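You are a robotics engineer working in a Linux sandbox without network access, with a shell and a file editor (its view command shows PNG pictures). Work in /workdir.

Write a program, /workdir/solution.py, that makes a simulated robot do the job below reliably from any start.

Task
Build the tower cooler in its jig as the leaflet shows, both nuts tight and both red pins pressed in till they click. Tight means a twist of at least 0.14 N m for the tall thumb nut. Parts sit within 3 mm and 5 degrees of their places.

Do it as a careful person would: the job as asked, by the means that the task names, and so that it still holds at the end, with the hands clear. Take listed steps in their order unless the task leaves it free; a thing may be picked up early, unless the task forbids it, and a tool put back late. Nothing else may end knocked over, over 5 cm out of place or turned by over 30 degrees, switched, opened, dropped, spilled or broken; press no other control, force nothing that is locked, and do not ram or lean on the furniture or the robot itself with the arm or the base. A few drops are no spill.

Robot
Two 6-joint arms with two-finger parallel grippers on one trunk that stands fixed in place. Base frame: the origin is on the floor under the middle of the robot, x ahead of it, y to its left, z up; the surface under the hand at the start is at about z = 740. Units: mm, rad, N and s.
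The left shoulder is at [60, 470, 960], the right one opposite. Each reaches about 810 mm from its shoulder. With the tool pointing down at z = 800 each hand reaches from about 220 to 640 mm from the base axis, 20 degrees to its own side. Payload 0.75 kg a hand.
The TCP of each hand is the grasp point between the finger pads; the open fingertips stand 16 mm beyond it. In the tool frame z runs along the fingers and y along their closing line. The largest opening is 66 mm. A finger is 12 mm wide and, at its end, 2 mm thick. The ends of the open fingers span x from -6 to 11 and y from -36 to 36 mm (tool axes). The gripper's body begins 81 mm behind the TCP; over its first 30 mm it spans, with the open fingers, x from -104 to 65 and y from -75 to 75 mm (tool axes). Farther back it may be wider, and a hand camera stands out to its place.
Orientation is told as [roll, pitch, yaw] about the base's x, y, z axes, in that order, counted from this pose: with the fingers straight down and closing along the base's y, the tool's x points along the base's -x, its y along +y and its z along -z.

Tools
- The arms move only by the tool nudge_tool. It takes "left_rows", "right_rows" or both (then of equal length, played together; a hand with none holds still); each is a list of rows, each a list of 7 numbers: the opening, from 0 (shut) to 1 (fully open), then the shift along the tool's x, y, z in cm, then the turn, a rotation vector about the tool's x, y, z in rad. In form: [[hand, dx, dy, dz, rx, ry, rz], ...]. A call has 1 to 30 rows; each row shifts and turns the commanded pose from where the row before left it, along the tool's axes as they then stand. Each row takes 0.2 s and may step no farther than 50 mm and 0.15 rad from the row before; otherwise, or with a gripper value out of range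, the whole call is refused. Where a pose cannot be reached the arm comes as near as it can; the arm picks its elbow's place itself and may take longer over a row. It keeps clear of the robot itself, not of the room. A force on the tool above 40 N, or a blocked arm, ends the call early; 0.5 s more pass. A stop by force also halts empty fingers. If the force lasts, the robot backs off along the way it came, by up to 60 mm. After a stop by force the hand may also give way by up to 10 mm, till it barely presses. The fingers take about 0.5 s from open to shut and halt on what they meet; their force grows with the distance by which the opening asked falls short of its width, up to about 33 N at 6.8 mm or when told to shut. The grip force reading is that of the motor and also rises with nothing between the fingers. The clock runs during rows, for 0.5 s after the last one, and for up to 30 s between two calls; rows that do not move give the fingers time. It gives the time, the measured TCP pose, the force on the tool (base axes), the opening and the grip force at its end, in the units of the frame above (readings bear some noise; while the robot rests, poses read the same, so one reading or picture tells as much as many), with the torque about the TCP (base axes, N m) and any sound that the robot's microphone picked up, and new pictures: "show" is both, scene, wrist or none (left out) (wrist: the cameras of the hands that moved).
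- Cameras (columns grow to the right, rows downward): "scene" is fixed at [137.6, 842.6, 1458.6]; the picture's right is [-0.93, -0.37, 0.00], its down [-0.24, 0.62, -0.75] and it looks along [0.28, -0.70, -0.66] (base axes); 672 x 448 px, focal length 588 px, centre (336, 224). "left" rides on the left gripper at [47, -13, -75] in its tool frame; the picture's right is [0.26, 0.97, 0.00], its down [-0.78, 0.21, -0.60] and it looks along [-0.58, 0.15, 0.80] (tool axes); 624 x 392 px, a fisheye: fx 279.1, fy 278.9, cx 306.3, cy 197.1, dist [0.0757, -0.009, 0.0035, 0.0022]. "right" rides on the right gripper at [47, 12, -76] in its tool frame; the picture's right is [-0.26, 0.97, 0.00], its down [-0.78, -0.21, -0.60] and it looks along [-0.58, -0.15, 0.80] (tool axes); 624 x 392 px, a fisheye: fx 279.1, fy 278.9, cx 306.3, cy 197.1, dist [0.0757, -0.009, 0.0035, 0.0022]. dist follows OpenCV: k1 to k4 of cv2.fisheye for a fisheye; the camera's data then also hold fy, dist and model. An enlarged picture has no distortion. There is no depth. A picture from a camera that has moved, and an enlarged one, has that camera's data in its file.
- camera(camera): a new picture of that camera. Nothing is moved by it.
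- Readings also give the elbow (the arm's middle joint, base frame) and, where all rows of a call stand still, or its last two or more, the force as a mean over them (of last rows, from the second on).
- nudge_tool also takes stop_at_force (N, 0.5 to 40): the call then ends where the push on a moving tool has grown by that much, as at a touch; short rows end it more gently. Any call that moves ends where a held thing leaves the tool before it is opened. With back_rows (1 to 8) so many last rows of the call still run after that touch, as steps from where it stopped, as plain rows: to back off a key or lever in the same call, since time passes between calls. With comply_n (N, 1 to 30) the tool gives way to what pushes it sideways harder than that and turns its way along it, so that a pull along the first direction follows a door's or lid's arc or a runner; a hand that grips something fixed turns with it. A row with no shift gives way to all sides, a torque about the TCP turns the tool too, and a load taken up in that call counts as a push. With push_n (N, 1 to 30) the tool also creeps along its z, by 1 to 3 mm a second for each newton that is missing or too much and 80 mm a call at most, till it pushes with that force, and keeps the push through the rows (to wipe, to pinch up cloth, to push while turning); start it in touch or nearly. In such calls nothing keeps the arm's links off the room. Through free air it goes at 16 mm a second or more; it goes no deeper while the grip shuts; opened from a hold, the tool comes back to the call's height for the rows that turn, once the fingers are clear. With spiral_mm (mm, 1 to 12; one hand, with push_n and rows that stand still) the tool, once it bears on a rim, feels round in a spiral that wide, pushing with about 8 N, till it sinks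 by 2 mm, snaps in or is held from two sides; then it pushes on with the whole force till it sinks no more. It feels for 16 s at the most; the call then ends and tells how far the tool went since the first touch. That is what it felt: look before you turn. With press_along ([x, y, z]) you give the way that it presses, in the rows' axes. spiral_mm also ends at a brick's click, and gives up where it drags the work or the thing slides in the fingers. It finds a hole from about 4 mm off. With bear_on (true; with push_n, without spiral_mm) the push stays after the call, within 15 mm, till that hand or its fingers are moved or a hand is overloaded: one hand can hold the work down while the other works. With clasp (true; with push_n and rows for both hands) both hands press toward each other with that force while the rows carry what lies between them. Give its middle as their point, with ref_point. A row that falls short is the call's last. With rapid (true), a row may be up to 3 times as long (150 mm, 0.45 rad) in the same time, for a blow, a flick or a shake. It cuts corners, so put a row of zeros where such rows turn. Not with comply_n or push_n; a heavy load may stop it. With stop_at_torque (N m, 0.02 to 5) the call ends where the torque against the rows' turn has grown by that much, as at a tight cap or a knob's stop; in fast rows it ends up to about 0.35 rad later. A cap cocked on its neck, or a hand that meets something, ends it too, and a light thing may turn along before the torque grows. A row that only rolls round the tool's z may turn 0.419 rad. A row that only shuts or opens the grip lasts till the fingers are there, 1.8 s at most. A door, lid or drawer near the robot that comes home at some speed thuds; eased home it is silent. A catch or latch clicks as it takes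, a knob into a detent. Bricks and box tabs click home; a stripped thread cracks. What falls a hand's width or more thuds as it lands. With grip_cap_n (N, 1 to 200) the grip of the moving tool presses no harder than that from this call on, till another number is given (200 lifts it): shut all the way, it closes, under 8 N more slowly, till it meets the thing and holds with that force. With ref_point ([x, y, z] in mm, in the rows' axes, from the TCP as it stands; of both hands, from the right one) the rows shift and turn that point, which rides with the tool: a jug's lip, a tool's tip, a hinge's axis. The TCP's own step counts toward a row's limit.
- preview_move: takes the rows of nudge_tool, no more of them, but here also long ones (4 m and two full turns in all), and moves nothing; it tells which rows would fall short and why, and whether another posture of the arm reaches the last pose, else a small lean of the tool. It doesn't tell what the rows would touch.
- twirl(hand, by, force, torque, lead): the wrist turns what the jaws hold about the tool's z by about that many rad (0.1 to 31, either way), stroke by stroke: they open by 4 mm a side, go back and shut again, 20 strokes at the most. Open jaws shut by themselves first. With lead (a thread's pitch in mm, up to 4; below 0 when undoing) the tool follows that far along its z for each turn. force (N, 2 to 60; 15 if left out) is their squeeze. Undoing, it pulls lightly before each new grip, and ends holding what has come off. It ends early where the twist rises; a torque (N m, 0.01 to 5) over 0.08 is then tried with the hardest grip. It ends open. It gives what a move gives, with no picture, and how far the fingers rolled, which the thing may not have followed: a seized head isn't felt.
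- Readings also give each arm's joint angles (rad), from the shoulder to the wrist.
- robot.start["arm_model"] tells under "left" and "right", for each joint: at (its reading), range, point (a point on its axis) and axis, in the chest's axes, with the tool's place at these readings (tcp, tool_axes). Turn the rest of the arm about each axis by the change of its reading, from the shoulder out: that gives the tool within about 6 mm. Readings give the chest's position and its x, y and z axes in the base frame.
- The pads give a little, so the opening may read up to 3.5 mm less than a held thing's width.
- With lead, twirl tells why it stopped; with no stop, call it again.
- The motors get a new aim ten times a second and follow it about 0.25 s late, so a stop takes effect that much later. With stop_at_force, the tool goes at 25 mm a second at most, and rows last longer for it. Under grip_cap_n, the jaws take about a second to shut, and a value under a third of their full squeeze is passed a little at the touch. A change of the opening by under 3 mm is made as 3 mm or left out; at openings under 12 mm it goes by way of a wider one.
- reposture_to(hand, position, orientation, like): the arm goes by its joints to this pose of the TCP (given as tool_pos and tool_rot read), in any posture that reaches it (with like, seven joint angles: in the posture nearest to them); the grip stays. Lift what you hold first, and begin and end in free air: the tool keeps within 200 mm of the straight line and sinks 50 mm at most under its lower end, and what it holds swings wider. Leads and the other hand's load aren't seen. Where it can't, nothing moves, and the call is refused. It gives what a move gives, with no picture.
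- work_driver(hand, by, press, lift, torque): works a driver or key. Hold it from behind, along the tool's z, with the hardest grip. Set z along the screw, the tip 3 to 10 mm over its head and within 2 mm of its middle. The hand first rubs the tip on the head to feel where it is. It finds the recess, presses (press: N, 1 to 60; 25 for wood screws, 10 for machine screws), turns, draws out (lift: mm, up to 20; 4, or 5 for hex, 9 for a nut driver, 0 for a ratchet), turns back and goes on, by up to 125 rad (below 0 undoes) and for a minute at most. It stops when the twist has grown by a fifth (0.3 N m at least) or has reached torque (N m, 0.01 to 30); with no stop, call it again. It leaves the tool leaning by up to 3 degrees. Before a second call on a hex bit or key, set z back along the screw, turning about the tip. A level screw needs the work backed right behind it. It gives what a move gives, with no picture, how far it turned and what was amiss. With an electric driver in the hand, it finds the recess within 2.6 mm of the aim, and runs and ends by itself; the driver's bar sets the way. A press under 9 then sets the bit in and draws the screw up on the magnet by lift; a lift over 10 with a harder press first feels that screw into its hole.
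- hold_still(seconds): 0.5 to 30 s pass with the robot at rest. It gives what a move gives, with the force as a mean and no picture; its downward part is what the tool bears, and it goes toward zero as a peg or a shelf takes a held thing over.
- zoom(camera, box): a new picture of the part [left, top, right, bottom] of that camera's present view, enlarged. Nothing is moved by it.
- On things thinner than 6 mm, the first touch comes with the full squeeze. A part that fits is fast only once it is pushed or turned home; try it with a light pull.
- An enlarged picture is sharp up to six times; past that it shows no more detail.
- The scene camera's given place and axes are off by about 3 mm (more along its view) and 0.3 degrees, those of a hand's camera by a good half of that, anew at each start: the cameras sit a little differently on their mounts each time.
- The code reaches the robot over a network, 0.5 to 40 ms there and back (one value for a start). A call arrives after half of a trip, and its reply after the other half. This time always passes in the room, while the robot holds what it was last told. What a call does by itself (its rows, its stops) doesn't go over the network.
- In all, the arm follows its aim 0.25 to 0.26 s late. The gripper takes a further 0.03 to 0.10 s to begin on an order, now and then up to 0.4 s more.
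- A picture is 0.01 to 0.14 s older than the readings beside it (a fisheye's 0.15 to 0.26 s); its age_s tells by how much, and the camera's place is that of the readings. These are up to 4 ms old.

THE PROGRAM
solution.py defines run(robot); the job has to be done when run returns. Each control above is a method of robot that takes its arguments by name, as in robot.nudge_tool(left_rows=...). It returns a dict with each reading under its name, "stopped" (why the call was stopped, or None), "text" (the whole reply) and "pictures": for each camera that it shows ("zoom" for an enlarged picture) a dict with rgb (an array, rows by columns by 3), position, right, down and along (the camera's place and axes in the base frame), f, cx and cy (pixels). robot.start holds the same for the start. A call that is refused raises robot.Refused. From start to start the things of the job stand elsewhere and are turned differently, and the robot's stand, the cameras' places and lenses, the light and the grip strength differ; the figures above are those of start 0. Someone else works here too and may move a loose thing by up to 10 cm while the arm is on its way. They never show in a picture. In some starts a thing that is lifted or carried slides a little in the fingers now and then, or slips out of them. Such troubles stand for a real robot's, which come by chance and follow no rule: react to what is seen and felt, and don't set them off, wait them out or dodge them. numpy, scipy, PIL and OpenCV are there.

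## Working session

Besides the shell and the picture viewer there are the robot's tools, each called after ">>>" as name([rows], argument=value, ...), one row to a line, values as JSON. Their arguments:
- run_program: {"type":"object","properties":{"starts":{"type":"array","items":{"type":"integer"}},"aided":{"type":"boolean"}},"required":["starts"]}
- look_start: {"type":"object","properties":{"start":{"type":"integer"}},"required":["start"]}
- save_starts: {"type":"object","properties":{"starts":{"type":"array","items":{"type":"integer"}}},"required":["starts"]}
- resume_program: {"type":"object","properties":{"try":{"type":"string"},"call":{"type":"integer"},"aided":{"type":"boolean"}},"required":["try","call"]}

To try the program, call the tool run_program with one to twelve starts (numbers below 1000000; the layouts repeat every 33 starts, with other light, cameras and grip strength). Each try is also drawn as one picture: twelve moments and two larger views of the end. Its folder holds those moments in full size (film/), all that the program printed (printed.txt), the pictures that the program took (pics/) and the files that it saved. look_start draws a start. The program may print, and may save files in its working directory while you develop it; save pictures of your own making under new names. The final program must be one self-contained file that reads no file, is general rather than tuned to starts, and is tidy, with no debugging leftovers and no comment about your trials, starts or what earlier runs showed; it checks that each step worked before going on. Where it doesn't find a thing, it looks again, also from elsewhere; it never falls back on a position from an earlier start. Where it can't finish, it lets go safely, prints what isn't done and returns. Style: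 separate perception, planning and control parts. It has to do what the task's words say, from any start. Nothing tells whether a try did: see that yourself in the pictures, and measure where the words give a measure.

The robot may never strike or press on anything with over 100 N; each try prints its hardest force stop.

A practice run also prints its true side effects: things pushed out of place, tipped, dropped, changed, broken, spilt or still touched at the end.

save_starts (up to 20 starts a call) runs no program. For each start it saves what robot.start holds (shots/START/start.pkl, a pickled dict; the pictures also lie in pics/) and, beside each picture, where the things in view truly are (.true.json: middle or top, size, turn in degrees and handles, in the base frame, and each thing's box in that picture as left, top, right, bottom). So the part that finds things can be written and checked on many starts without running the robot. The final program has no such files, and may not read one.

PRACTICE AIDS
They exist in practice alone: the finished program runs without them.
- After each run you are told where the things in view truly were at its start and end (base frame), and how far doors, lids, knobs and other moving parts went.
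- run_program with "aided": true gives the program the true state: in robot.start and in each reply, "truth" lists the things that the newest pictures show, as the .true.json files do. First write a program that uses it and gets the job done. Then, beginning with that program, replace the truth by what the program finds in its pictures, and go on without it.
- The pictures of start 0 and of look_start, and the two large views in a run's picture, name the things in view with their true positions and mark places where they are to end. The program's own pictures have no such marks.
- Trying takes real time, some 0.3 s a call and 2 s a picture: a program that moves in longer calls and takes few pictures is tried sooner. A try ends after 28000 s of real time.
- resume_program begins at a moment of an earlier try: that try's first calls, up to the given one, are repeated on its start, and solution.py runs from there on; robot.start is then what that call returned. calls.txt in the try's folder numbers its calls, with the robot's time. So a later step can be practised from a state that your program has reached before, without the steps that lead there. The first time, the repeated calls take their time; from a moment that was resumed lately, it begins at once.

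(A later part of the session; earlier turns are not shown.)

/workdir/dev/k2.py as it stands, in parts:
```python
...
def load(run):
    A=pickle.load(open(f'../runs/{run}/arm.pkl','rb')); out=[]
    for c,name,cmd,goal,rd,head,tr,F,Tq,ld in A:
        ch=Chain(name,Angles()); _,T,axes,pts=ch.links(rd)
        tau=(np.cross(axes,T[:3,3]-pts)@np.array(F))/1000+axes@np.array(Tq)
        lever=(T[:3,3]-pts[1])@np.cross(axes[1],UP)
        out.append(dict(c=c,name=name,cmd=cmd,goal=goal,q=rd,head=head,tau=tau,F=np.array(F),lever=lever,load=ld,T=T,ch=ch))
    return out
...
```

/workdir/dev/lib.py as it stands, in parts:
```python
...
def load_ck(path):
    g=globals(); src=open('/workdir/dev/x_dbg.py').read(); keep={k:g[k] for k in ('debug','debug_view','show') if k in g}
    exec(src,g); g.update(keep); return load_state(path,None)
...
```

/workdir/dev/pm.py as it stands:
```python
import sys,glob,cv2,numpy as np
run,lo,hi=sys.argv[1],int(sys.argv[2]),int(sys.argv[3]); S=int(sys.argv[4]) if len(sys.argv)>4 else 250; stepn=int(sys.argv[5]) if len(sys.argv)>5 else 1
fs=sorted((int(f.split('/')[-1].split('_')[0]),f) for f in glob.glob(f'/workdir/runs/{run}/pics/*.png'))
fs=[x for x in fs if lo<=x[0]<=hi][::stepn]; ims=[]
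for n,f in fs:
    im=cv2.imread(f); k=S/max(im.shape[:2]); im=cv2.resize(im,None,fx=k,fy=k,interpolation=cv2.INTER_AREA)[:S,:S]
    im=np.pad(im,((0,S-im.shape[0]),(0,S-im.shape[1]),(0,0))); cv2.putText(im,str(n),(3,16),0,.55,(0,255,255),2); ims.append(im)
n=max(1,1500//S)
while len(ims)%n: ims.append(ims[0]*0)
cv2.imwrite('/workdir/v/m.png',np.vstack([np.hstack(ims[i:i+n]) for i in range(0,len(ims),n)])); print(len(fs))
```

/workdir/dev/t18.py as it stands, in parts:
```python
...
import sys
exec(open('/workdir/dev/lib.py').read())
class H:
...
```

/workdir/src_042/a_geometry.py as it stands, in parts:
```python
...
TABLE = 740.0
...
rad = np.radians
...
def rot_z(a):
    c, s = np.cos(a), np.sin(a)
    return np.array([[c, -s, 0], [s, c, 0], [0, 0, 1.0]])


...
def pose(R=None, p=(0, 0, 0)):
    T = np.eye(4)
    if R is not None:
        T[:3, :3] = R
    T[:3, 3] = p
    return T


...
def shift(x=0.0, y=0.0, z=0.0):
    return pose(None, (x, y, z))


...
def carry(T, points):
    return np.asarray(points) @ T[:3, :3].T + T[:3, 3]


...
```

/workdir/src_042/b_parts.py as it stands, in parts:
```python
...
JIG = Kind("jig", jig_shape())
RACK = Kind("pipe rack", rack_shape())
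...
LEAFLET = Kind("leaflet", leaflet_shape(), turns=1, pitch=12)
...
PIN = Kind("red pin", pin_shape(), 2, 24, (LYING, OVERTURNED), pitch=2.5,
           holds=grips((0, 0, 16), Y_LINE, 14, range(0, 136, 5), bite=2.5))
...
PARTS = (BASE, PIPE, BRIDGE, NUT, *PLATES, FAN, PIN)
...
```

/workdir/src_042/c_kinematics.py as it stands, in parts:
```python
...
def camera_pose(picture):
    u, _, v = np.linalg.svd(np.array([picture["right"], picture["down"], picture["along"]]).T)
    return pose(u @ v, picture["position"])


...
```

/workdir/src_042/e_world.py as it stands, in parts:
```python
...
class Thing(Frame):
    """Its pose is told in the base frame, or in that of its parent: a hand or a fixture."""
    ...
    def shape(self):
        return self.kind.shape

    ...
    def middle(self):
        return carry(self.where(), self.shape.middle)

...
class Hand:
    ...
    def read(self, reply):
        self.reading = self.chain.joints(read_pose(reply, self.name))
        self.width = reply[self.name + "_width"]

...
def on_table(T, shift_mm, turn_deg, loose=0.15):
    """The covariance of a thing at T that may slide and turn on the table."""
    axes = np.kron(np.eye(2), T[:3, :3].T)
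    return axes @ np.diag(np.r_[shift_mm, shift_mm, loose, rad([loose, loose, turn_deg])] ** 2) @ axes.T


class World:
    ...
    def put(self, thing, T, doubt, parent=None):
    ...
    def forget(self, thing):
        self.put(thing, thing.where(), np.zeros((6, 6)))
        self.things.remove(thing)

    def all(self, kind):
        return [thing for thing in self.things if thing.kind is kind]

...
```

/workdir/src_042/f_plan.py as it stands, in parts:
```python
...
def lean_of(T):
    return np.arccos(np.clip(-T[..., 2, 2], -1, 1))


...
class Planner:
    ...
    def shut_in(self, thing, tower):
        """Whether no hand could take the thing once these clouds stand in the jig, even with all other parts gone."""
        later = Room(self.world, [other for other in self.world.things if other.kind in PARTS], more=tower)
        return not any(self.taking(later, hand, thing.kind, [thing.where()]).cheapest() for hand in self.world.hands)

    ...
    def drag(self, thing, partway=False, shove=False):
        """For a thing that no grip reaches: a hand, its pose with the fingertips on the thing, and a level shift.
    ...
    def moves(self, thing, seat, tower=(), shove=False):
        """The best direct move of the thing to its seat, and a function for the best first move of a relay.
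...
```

View /workdir/v/m.png

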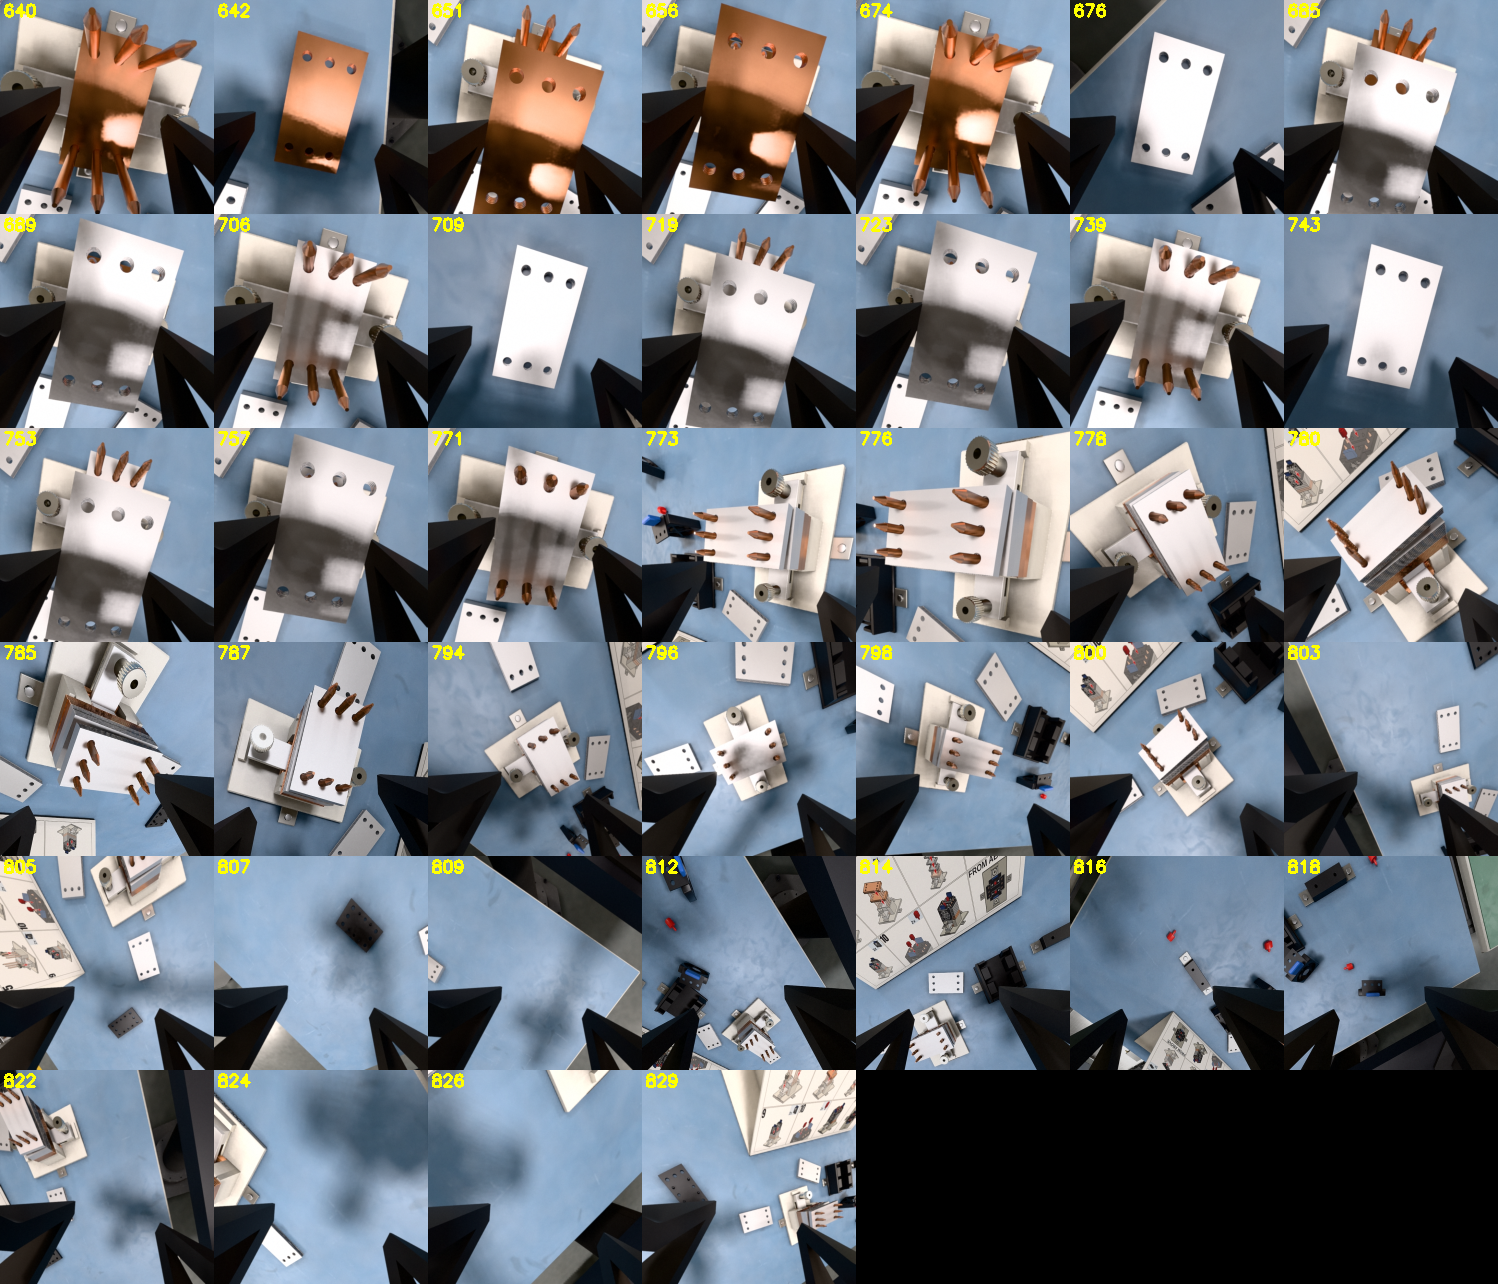

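```bash
cd /workdir; python3 dev/pm.py 043_start409 771 787 500; awk '$1>=757 && $1<=795' runs/043_start409/calls.txt | awk '{printf "%s:%s:%s ", $1,$2,substr($4,1,3)}'; grep -v "debug" src/e_y_tower.py | sed -n 1,88p
```

```text
7
757:1084.0:zoo 758:1088.4:nud 759:1088.4:zoo 760:1092.4:nud 761:1092.4:zoo 762:1096.4:nud 763:1096.4:zoo 764:1103.2:nud 765:1103.9:nud 766:1106.2:nud 767:1106.2:zoo 768:1108.3:nud 769:1108.3:zoo 770:1112.4:nud 771:1112.4:zoo 772:1125.5:nud 773:1125.5:zoo 774:1127.6:nud 775:1127.6:zoo 776:1131.7:nud 777:1131.7:zoo 778:1145.0:nud 779:1145.0:zoo 780:1146.9:nud 781:1146.9:zoo 782:1151.6:nud 783:1151.6:zoo 784:1164.9:nud 785:1164.9:zoo 786:1167.0:nud 787:1167.0:zoo 788:1171.2:nud 789:1171.2:zoo 790:1184.0:nud 791:1187.1:nud 792:1187.2:zoo 793:1189.2:nud 794:1189.2:zoo 795:1193.0:nud 

# =====================================================================================
# Perception: the tower so far, and the part in the hand
# =====================================================================================

class Tower:
    """The jig and the parts that have been put into it, by their seats."""

    def __init__(self, world):
        self.world, self.jig, self.parts = world, world.all(JIG)[0], {}

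    def enter(self, seat, thing, target):
        """Note that the thing has been let go at this twin of the seat's pose."""
        self.parts[seat], thing.home, thing.thread = thing, seat.home @ inv(seat.T) @ target, None
        self.settle(seat, seat.travel)

    def settle(self, seat, height=0.0):
        """Take the seat's part to be in its place, but for the play that it has there."""
        thing = self.parts[seat]
        play = PIPE_IN_SLOT if thing.kind is PIPE else spread((0.5, 0.5, 0.2), (0.3, 0.3, 0.6))
        self.world.put(thing, shift(z=height) @ thing.home, play, self.jig)

    def see(self, view, apart=None):
        """Fit the jig together with all that is built in it."""
        whole, parts = Shape().add(JIG.shape, pose()), [thing for thing in self.parts.values() if thing is not apart]
        for thing in parts:
            whole.add(thing.shape, thing.T)
        _fit = self.world.observe(view, self.jig, 0.3, shape=whole.done(1000), apart=parts)

    def bias(self, view, seat):
        """How far the parts that guide into the seat stand off their places, at its mouth."""
        shifts = []
        for guide in (thing for thing in self.parts.values() if thing.kind is seat.guide):
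            play = spread(0.1, (0.1, 0.4, 0.2)) if guide.kind is PIPE else spread((0.3, 0.3, 0), (0, 0, 0.2))
            self.world.loosen(guide, play)
            _fit = self.world.observe(view, guide, 0.5)
            shifts.append(carry(guide.T @ inv(guide.home), seat.mouth) - seat.mouth)
        return np.clip(np.mean(shifts or [np.zeros(3)], axis=0), -1.5, 1.5) * (1, 1, 0)

    def locate(self, view, seat, expected):
        """Fit the seat's part at the expected height, or wherever it shows better; gives whether it is seen."""
        world, thing = self.world, self.parts[seat]

        def place(height):
            doubt = spread((0.8, 0.8, 1.2), 2.0) if height == expected else spread((1.5, 1.5, 2), 4)
            return world.put(thing, shift(z=height) @ thing.home, doubt, self.jig)

        def merit(height):
            fit = world.match(view, place(height))
            aside = norm(gap(self.jig.T @ thing.home, view.at @ fit.T)[:2])
            return fit.score * (aside < 6) + (height == expected) * (0.2 if thing.kind is PIPE else 0.06)

        self.see(view, thing)
        place(max([expected, *np.arange(0.01, seat.travel + seat.entry + 3, 3)], key=merit))
        fit = world.observe(view, thing, 0.42)
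        return fit.score >= 0.42 and self.height(seat) > -4.5

    def gauge(self, view, seat):
        """How high a nut is over its home, measured along its stud; None if it does not show there."""
        thing, along = self.parts[seat], spread((0.3, 0.3, 1), 0.4)
        self.see(view, thing)
        home = inv(view.at) @ self.jig.T @ thing.home
        others = self.world.in_front(view, thing.shape, home, (thing,))
        fits = [fit_edges(view, thing.shape, home @ shift(z=height), along, others, 6) for height in (0, 2, 4, 6)]
        fit = max(fits, key=lambda fit: fit.score + 0.03 * (fit is fits[0]))
        return gap(home, fit.T)[2] if fit.score >= 0.42 else None

    def height(self, seat):
        """How high the seat's part is over its home."""
        return gap(self.parts[seat].home, self.parts[seat].T)[2]

    def in_line(self, seat):
        """Whether the seat's part stands upright in its guides, at whatever height."""
        off = gap(self.parts[seat].home, self.parts[seat].T)
        return norm(off[:2]) < 2.8 and norm(off[3:5]) < rad(7)

    def sits(self, seat, height=0.0):
        """Whether the seat's part is at this height over its home."""
        thing = self.parts[seat]
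        off = gap(shift(z=height) @ thing.home, thing.T)
        highest = 0.8 if thing.kind is FAN else 2.5
        return norm(off[:2]) < 2.5 and -3.5 < off[2] < highest and norm(off[3:]) < rad(4)


def play_in_grip(thing, shift_mm, turn_deg):
    """The covariance of a held part from its play about the pads, told in the tool's axes."""
    axes = adjoint(inv(thing.T) @ shift(z=FINGER_TIP - 5))
```

View /workdir/v/m.png

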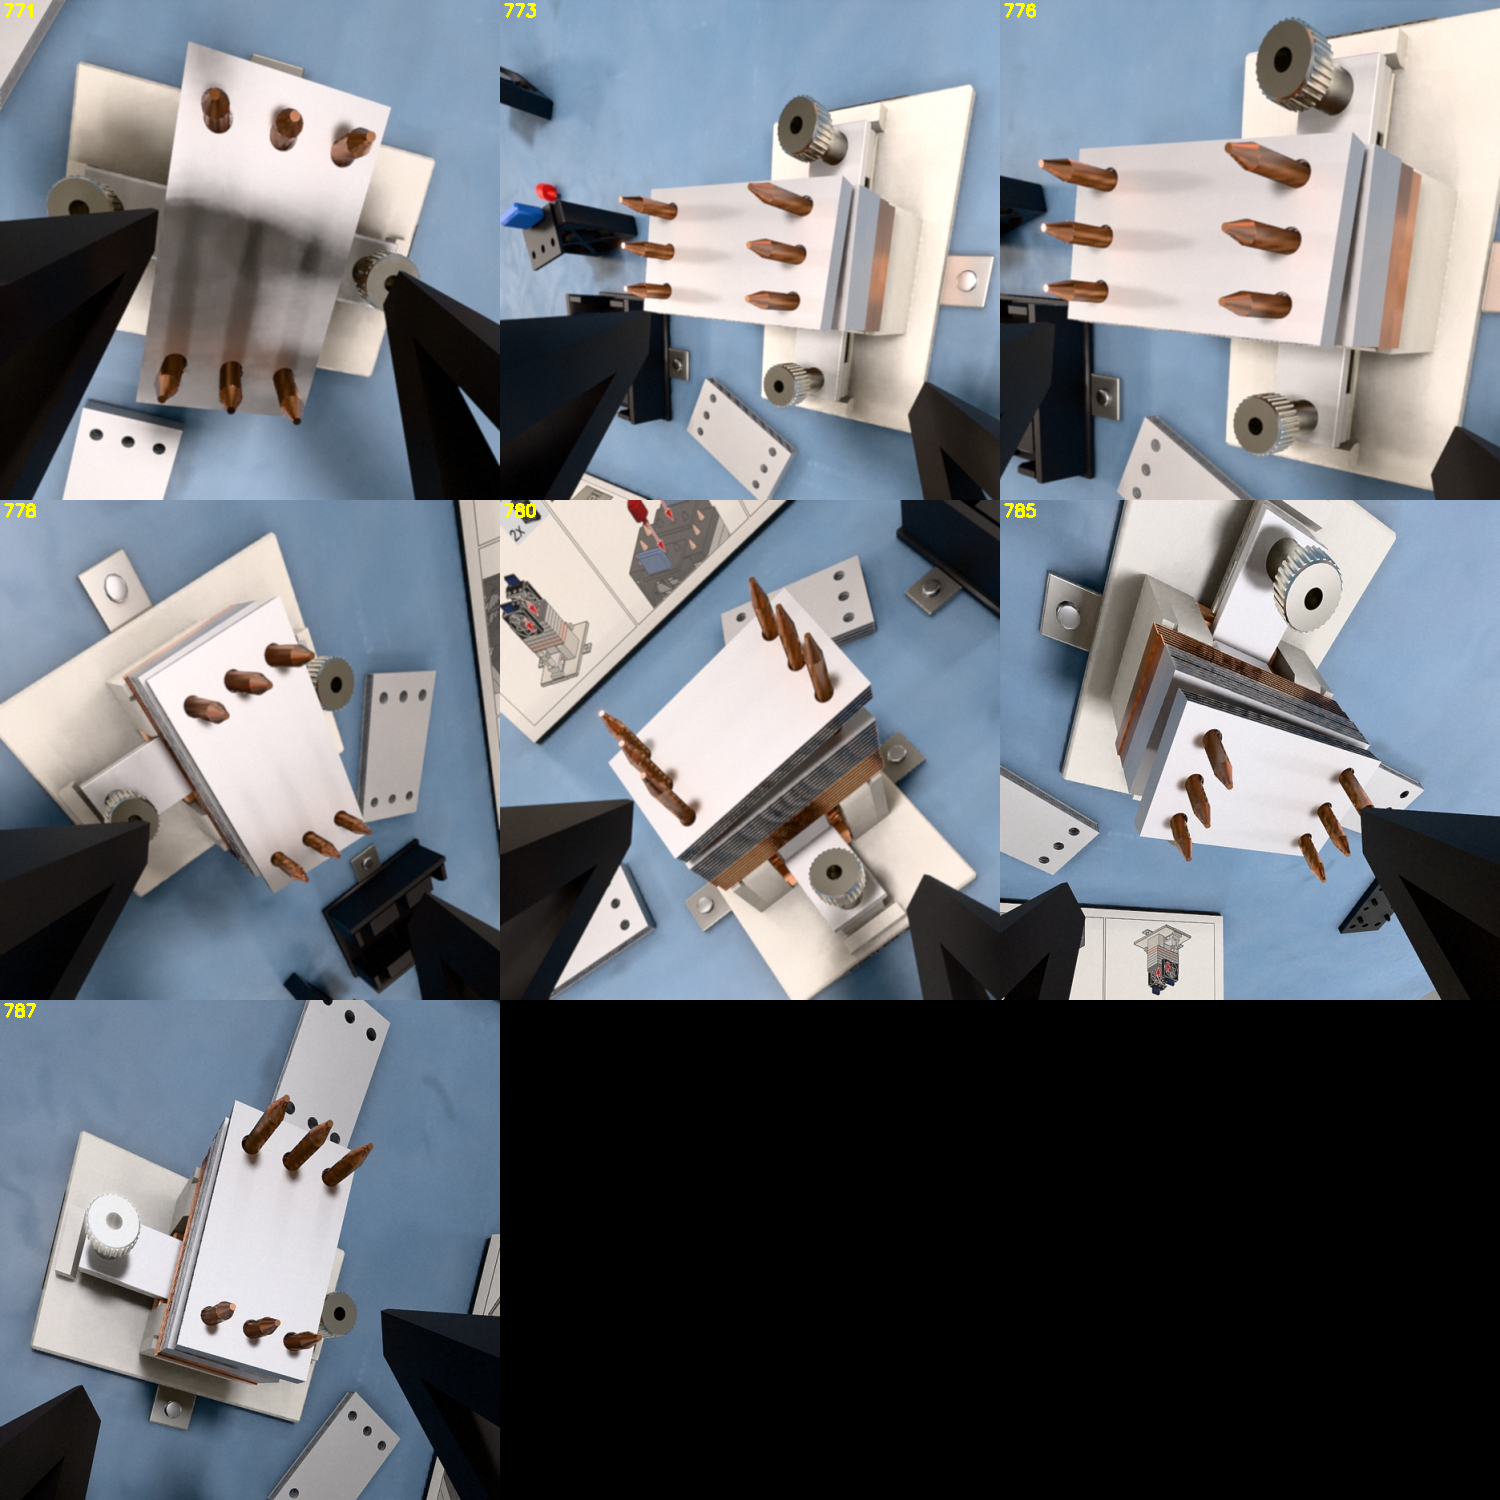

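```bash
cd /workdir; python3 dev/pm.py 043_start409 870 1130 214; ls runs/043_start409/pics | cut -d_ -f1 | sort -n | uniq | tail -1
```

```text
23
1433
```

View /workdir/v/m.png

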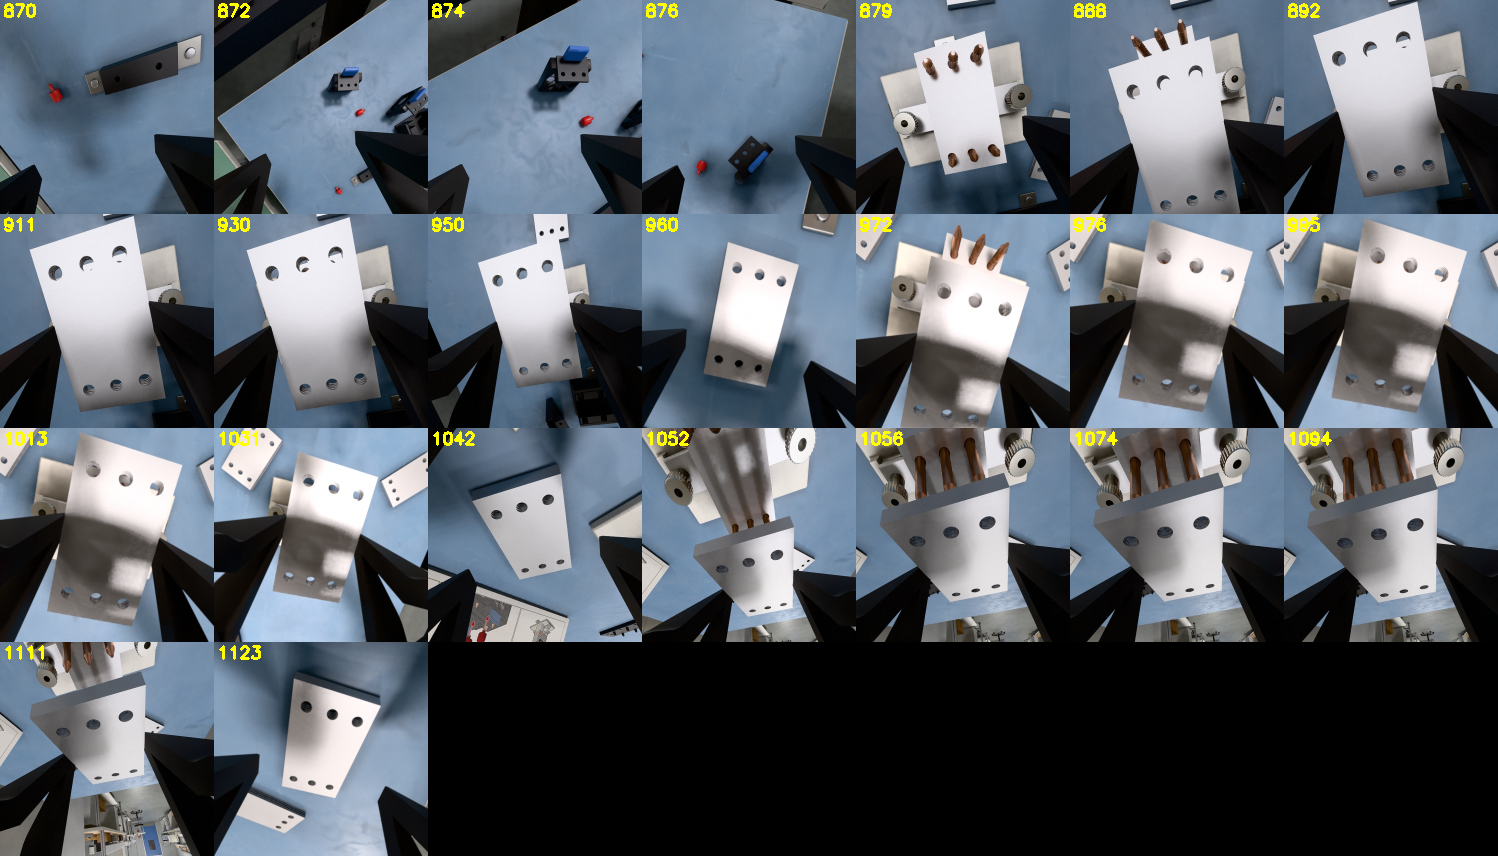

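```bash
cd /workdir; ls runs/043_start32/pics | cut -d_ -f1 | sort -n | uniq | tail -1; python3 dev/pm.py 043_start32 1085 1190 300; cp v/m.png v/a.png; python3 dev/pm.py 043_start350 76 150 300; cp v/m.png v/b.png
```

```text
1257
18
18
```

View /workdir/v/a.png

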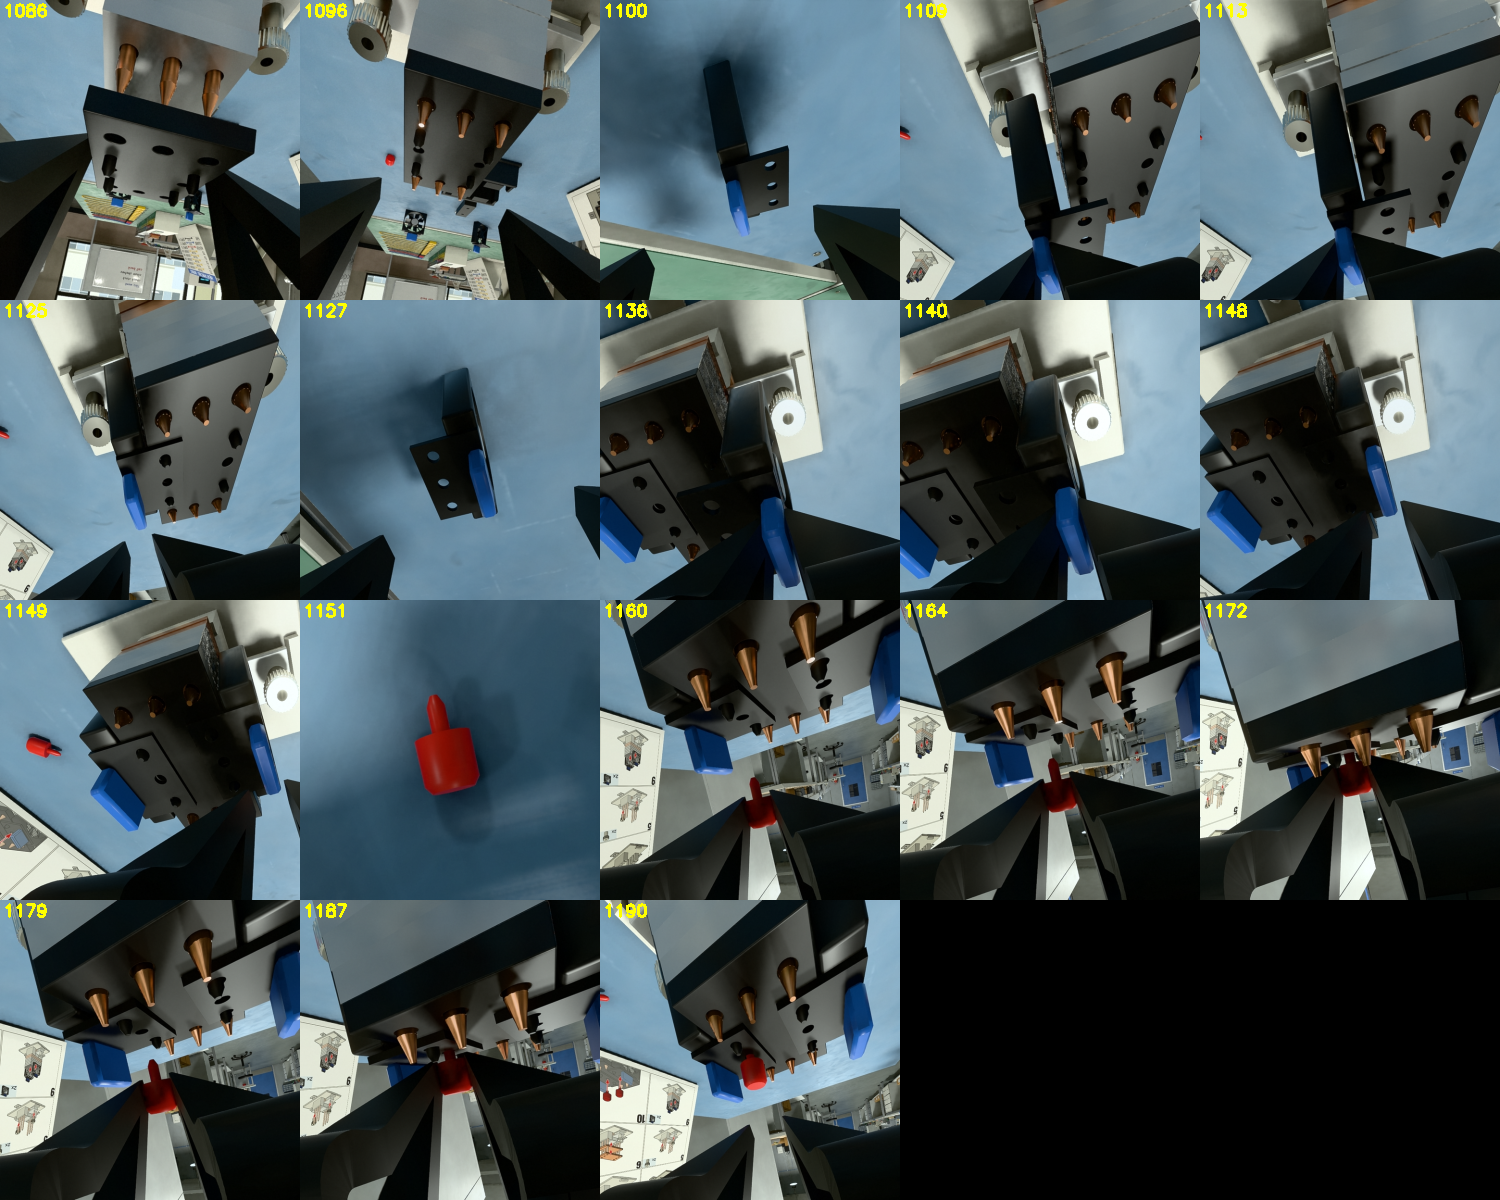

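View /workdir/v/b.png

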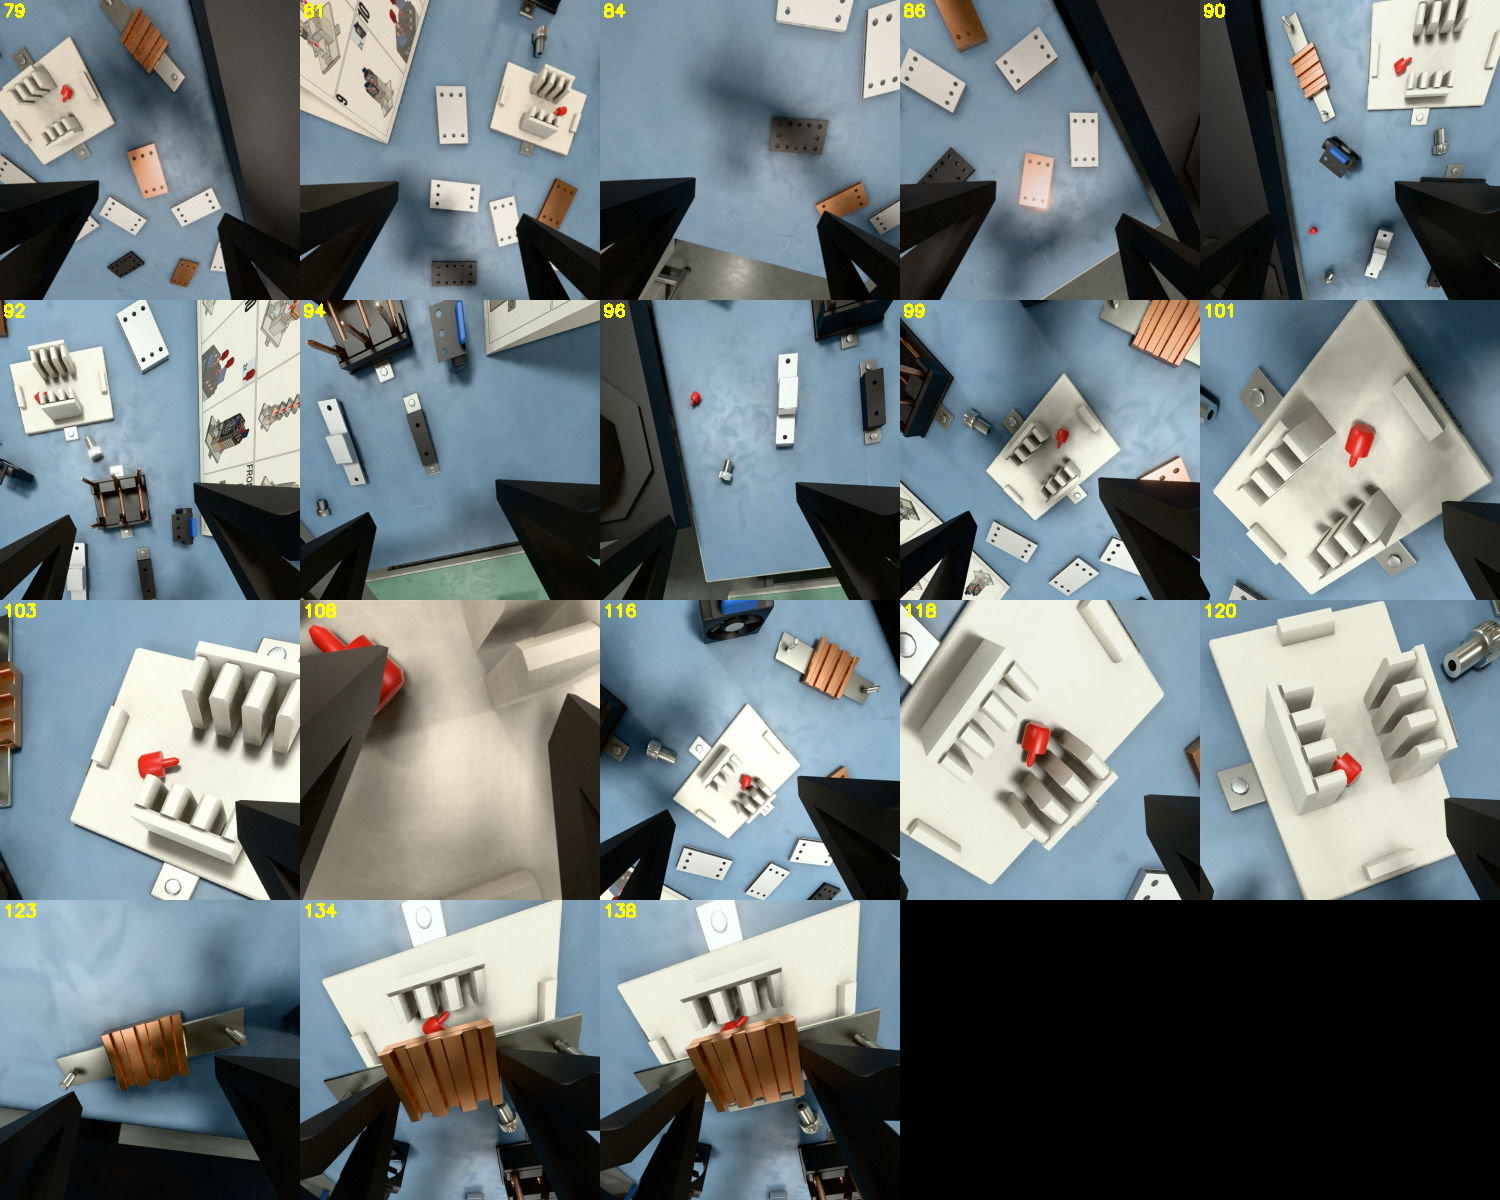

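```bash
cd /workdir; python3 dev/pm.py 043_start32 1191 1235 250; cp v/m.png v/a.png; python3 dev/pm.py 043_start32 5 150 166 2; cp v/m.png v/b.png
```

```text
13
15
```

View /workdir/v/a.png

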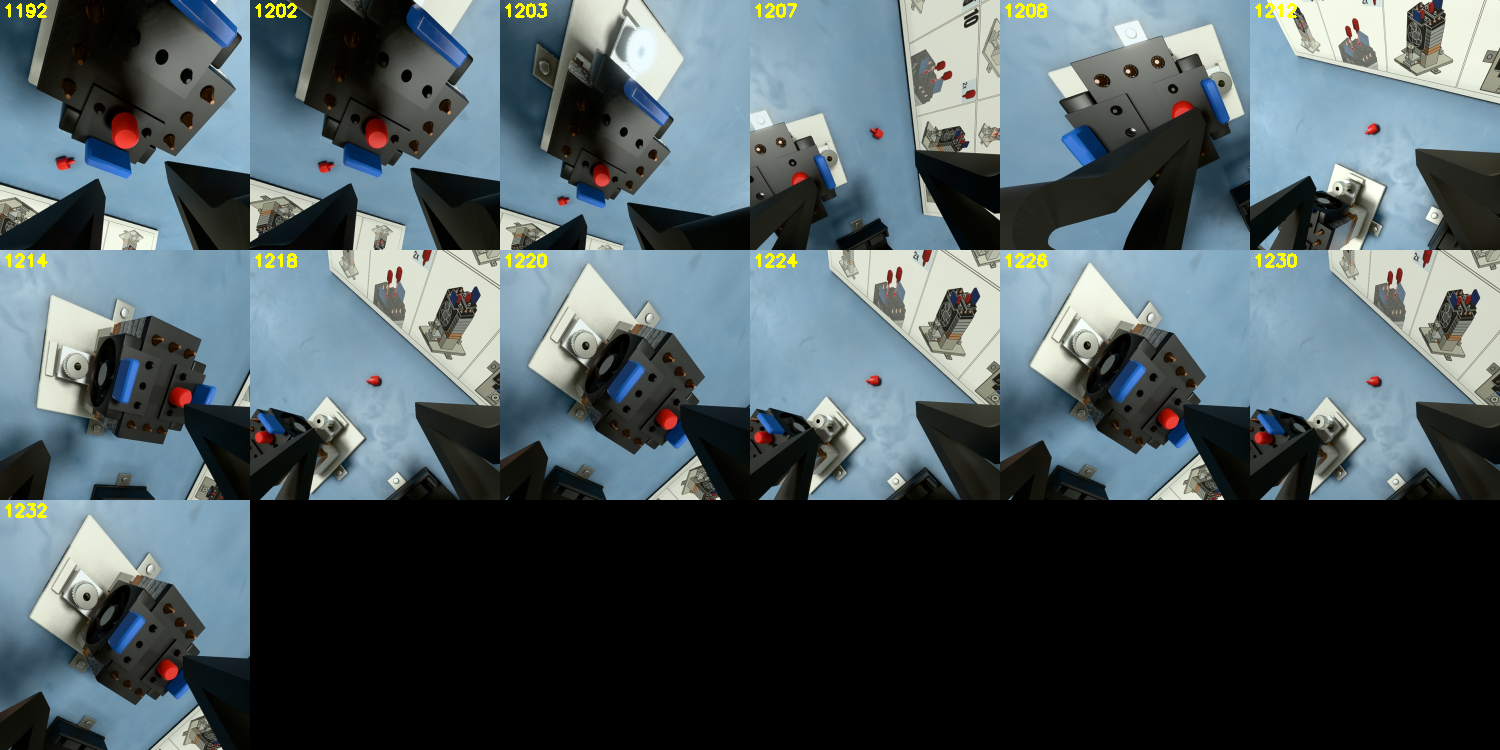

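View /workdir/runs/043_start32/film.png

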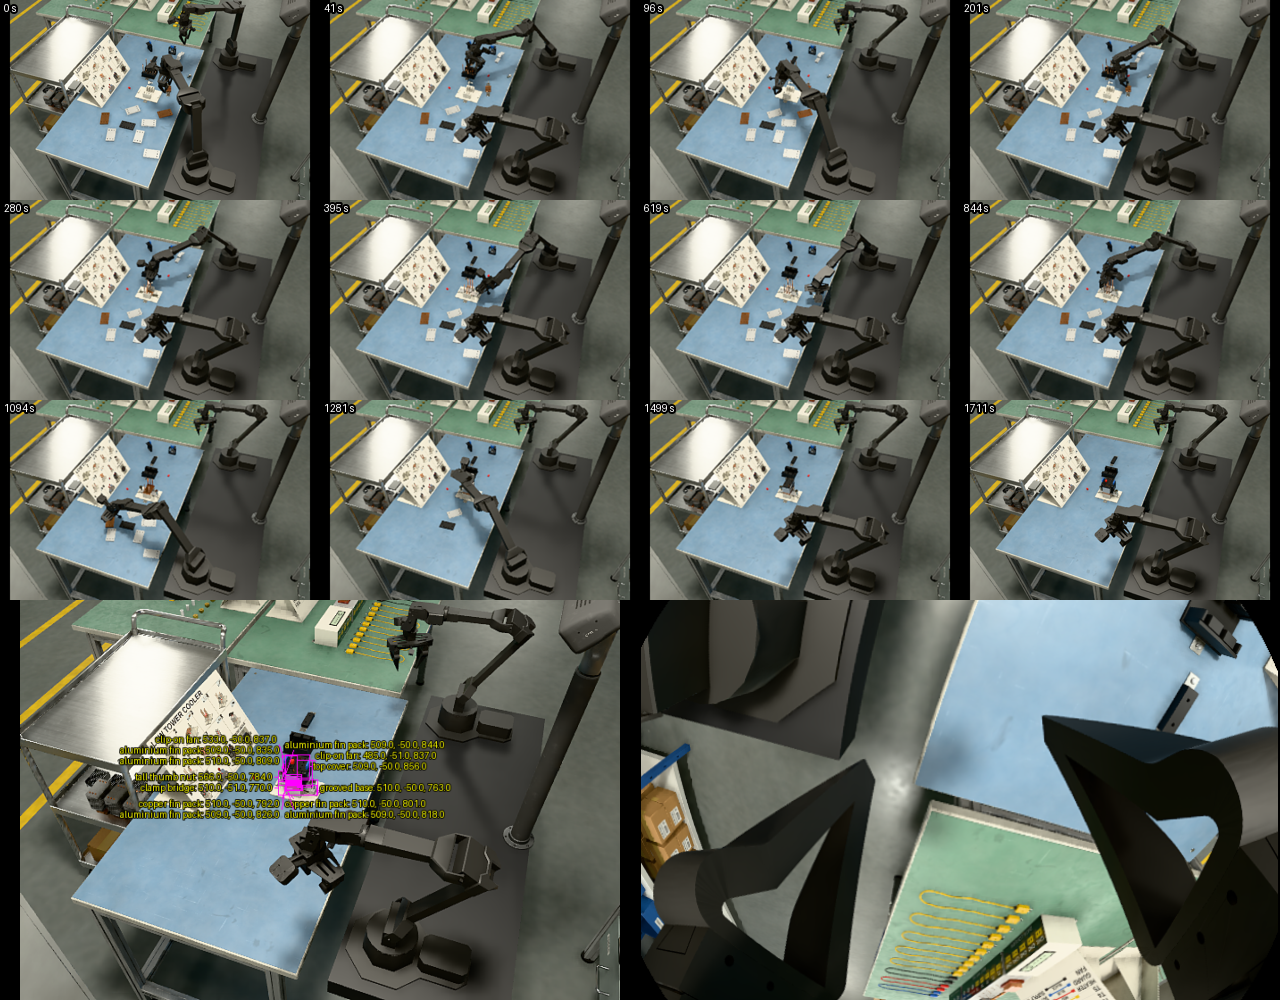

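```bash
cd /workdir; cat > /tmp/d14.py <<'E'
exec(open('/workdir/dev/lib.py').read())
import json
def reds(path):
    im=cv2.imread(path)[...,::-1].astype(int); c=json.load(open(path.replace('.png','.json')))
    m=((im[...,0]>1.9*im[...,1])&(im[...,0]>1.9*im[...,2])&(im[...,0]>70)).astype('u1'); n,l,st,ce=cv2.connectedComponentsWithStats(m); out=[]
    for i in range(1,n):
        if st[i,4]<12: continue
        uv=np.argwhere(l==i)[:,::-1]; r=np.outer((uv[:,0]-c['cx'])/c['f'],c['right'])+np.outer((uv[:,1]-c['cy'])/c['f'],c['down'])+c['along']
        P=np.array(c['position'])+r*((747-c['position'][2])/r[:,2:]); m0=P.mean(0); d=P[:,:2]-m0[:2]; e=np.linalg.eigh(d.T@d)[1][:,1]; e*=np.sign(((d@e)**3).sum())
        if 560<m0[0]<720: out.append((m0.round(),int(st[i,4]),'tip toward %.0f'%np.degrees(np.arctan2(e[1],e[0]))))
    return out
print(reds('/workdir/shots/32/pics/000_scene.png'))
for n in (1149,1207,1212,1218): print(n,reds(f'/workdir/runs/043_start32/pics/{n}_zoom.png'))
for s in range(20,30):
    job=load_ck(f'/workdir/runs/041_start{s}/ck_00.pkl'); w=job.world
    print(s,w.all(JIG)[0].T[:2,3].round(),[l.T[:2,3].round() for l in w.all(LEAFLET)],[l.T[:2,3].round() for l in w.all(RACK)])
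E
python3 /tmp/d14.py; sed -n 1,84p src/c_kinematics.py | grep -n "REACH" 
```

```text
[(array([671., -65., 747.]), 12, 'tip toward -37')]
1149 [(array([682., -44., 747.]), 1709, 'tip toward 162')]
1207 [(array([680., -45., 747.]), 528, 'tip toward 144')]
1212 [(array([668., -56., 747.]), 522, 'tip toward 134')]
1218 [(array([667., -58., 747.]), 528, 'tip toward 134')]
20 [416. -95.] [array([ 645., -165.])] [array([ 488., -295.])]
21 [414.  -2.] [array([635.,  45.])] [array([ 483., -204.])]
22 [415.  48.] [array([665.,  75.])] [array([ 484., -152.])]
23 [460.  -2.] [array([685., -15.])] [array([ 528., -202.])]
24 [ 459. -107.] [array([ 680., -150.])] [array([ 525., -310.])]
25 [512.  -3.] [array([750.,   0.])] [array([ 581., -203.])]
26 [413.  -1.] [array([635., -15.])] [array([ 481., -200.])]
27 [409.  -1.] [array([615., -45.])] [array([ 477., -201.])]
28 [408.   1.] [array([ 635., -135.])] [array([ 479., -199.])]
29 [418. -98.] [array([655.,   0.])] [array([ 489., -297.])]
24:    REACH = 599.0
77:        return self.span(T) < self.REACH + 3 and self.play(self.joints(T)).min() > -0.02
81:        q, spare = self.joints(T), self.REACH - self.span(T)
```

```bash
cd /workdir; cat > /tmp/d15.py <<'E'
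exec(open('/workdir/dev/lib.py').read())
job=load_ck('/workdir/runs/041_start25/ck_00.pkl'); w=job.world; jig=w.all(JIG)[0]; P=job.planner
for t in list(w.things):
    if t.kind in PARTS and t.parent is None and (t.kind is PIN or t.middle()[0]>450): w.forget(t)
for t in w.things:
    if t.parent is None: t.T=shift(y=-48)@t.T
seat=[s for s in job.to_do if s.kind is PIN][0]
tower=[carry(jig.T@o.home,o.kind.shape.cloud) for o in job.to_do[:job.to_do.index(seat)]]
for x,y in eval(sys.argv[1]):
  for yaw in eval(sys.argv[2]):
    W=pose(rot_z(rad(yaw+180)),(x,y,TABLE))@PIN.rests[0]; W[:2,3]+=np.array((x,y))-carry(W,PIN.shape.middle)[:2]
    th=w.put(Thing(PIN,W),W,on_table(W,2,2)); t=time.time()
    shut=P.shut_in(th,tower); m=P.moves(th,seat,tower)[1]() or P.moves(th,seat,tower,True)[1]()
    d=None if m else P.drag(th) or P.drag(th,True)
    print(x,y,yaw,'shut',shut,'move',m and (m.hand.name,round(m.cost,1),m.target[:2,3].round()),'drag',d and (d[0].name,np.degrees(lean_of(d[1])).round(),d[2].round()),'%.0fs'%(time.time()-t),flush=True)
    w.forget(th)
E
(timeout 250 python3 /tmp/d15.py "[(668,-58),(675,-52)]" "[125,135,150]" > /tmp/o1 &  timeout 250 python3 /tmp/d15.py "[(660,-55),(672,-65)]" "[125,135,150]" > /tmp/o2; wait); cat /tmp/o1 /tmp/o2
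```

```text
668 -58 125 shut True move None drag ('right', np.float64(48.0), array([-43.,  25.,   0.])) 25s
668 -58 135 shut True move None drag ('right', np.float64(48.0), array([-43.,  25.,   0.])) 17s
668 -58 150 shut True move None drag ('right', np.float64(48.0), array([-43.,  25.,   0.])) 17s
675 -52 125 shut True move None drag None 19s
675 -52 135 shut True move None drag None 23s
675 -52 150 shut True move None drag None 17s
660 -55 125 shut True move None drag ('right', np.float64(48.0), array([-39., -10.,   0.])) 9s
660 -55 135 shut True move None drag ('right', np.float64(44.0), array([-52., -30.,   0.])) 14s
660 -55 150 shut True move None drag ('right', np.float64(44.0), array([-50.,   0.,   0.])) 29s
672 -65 125 shut True move None drag ('right', np.float64(48.0), array([-50.,   0.,   0.])) 13s
672 -65 135 shut True move None drag ('right', np.float64(48.0), array([-40.,   0.,   0.])) 13s
672 -65 150 shut True move None drag ('right', np.float64(48.0), array([-43.,  25.,   0.])) 21s
```

```bash
cd /workdir; ls runs/043_start32/pics | cut -d_ -f1 | sort -n | uniq | head -48 | tr '\n' ' '; python3 dev/pm.py 043_start32 36 215 187
```

```text
000 006 008 011 014 016 019 021 023 027 030 032 035 037 039 042 044 048 062 064 067 073 078 091 094 105 109 124 126 136 140 155 157 167 171 185 187 197 201 214 215 216 217 221 230 234 244 246 28
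```

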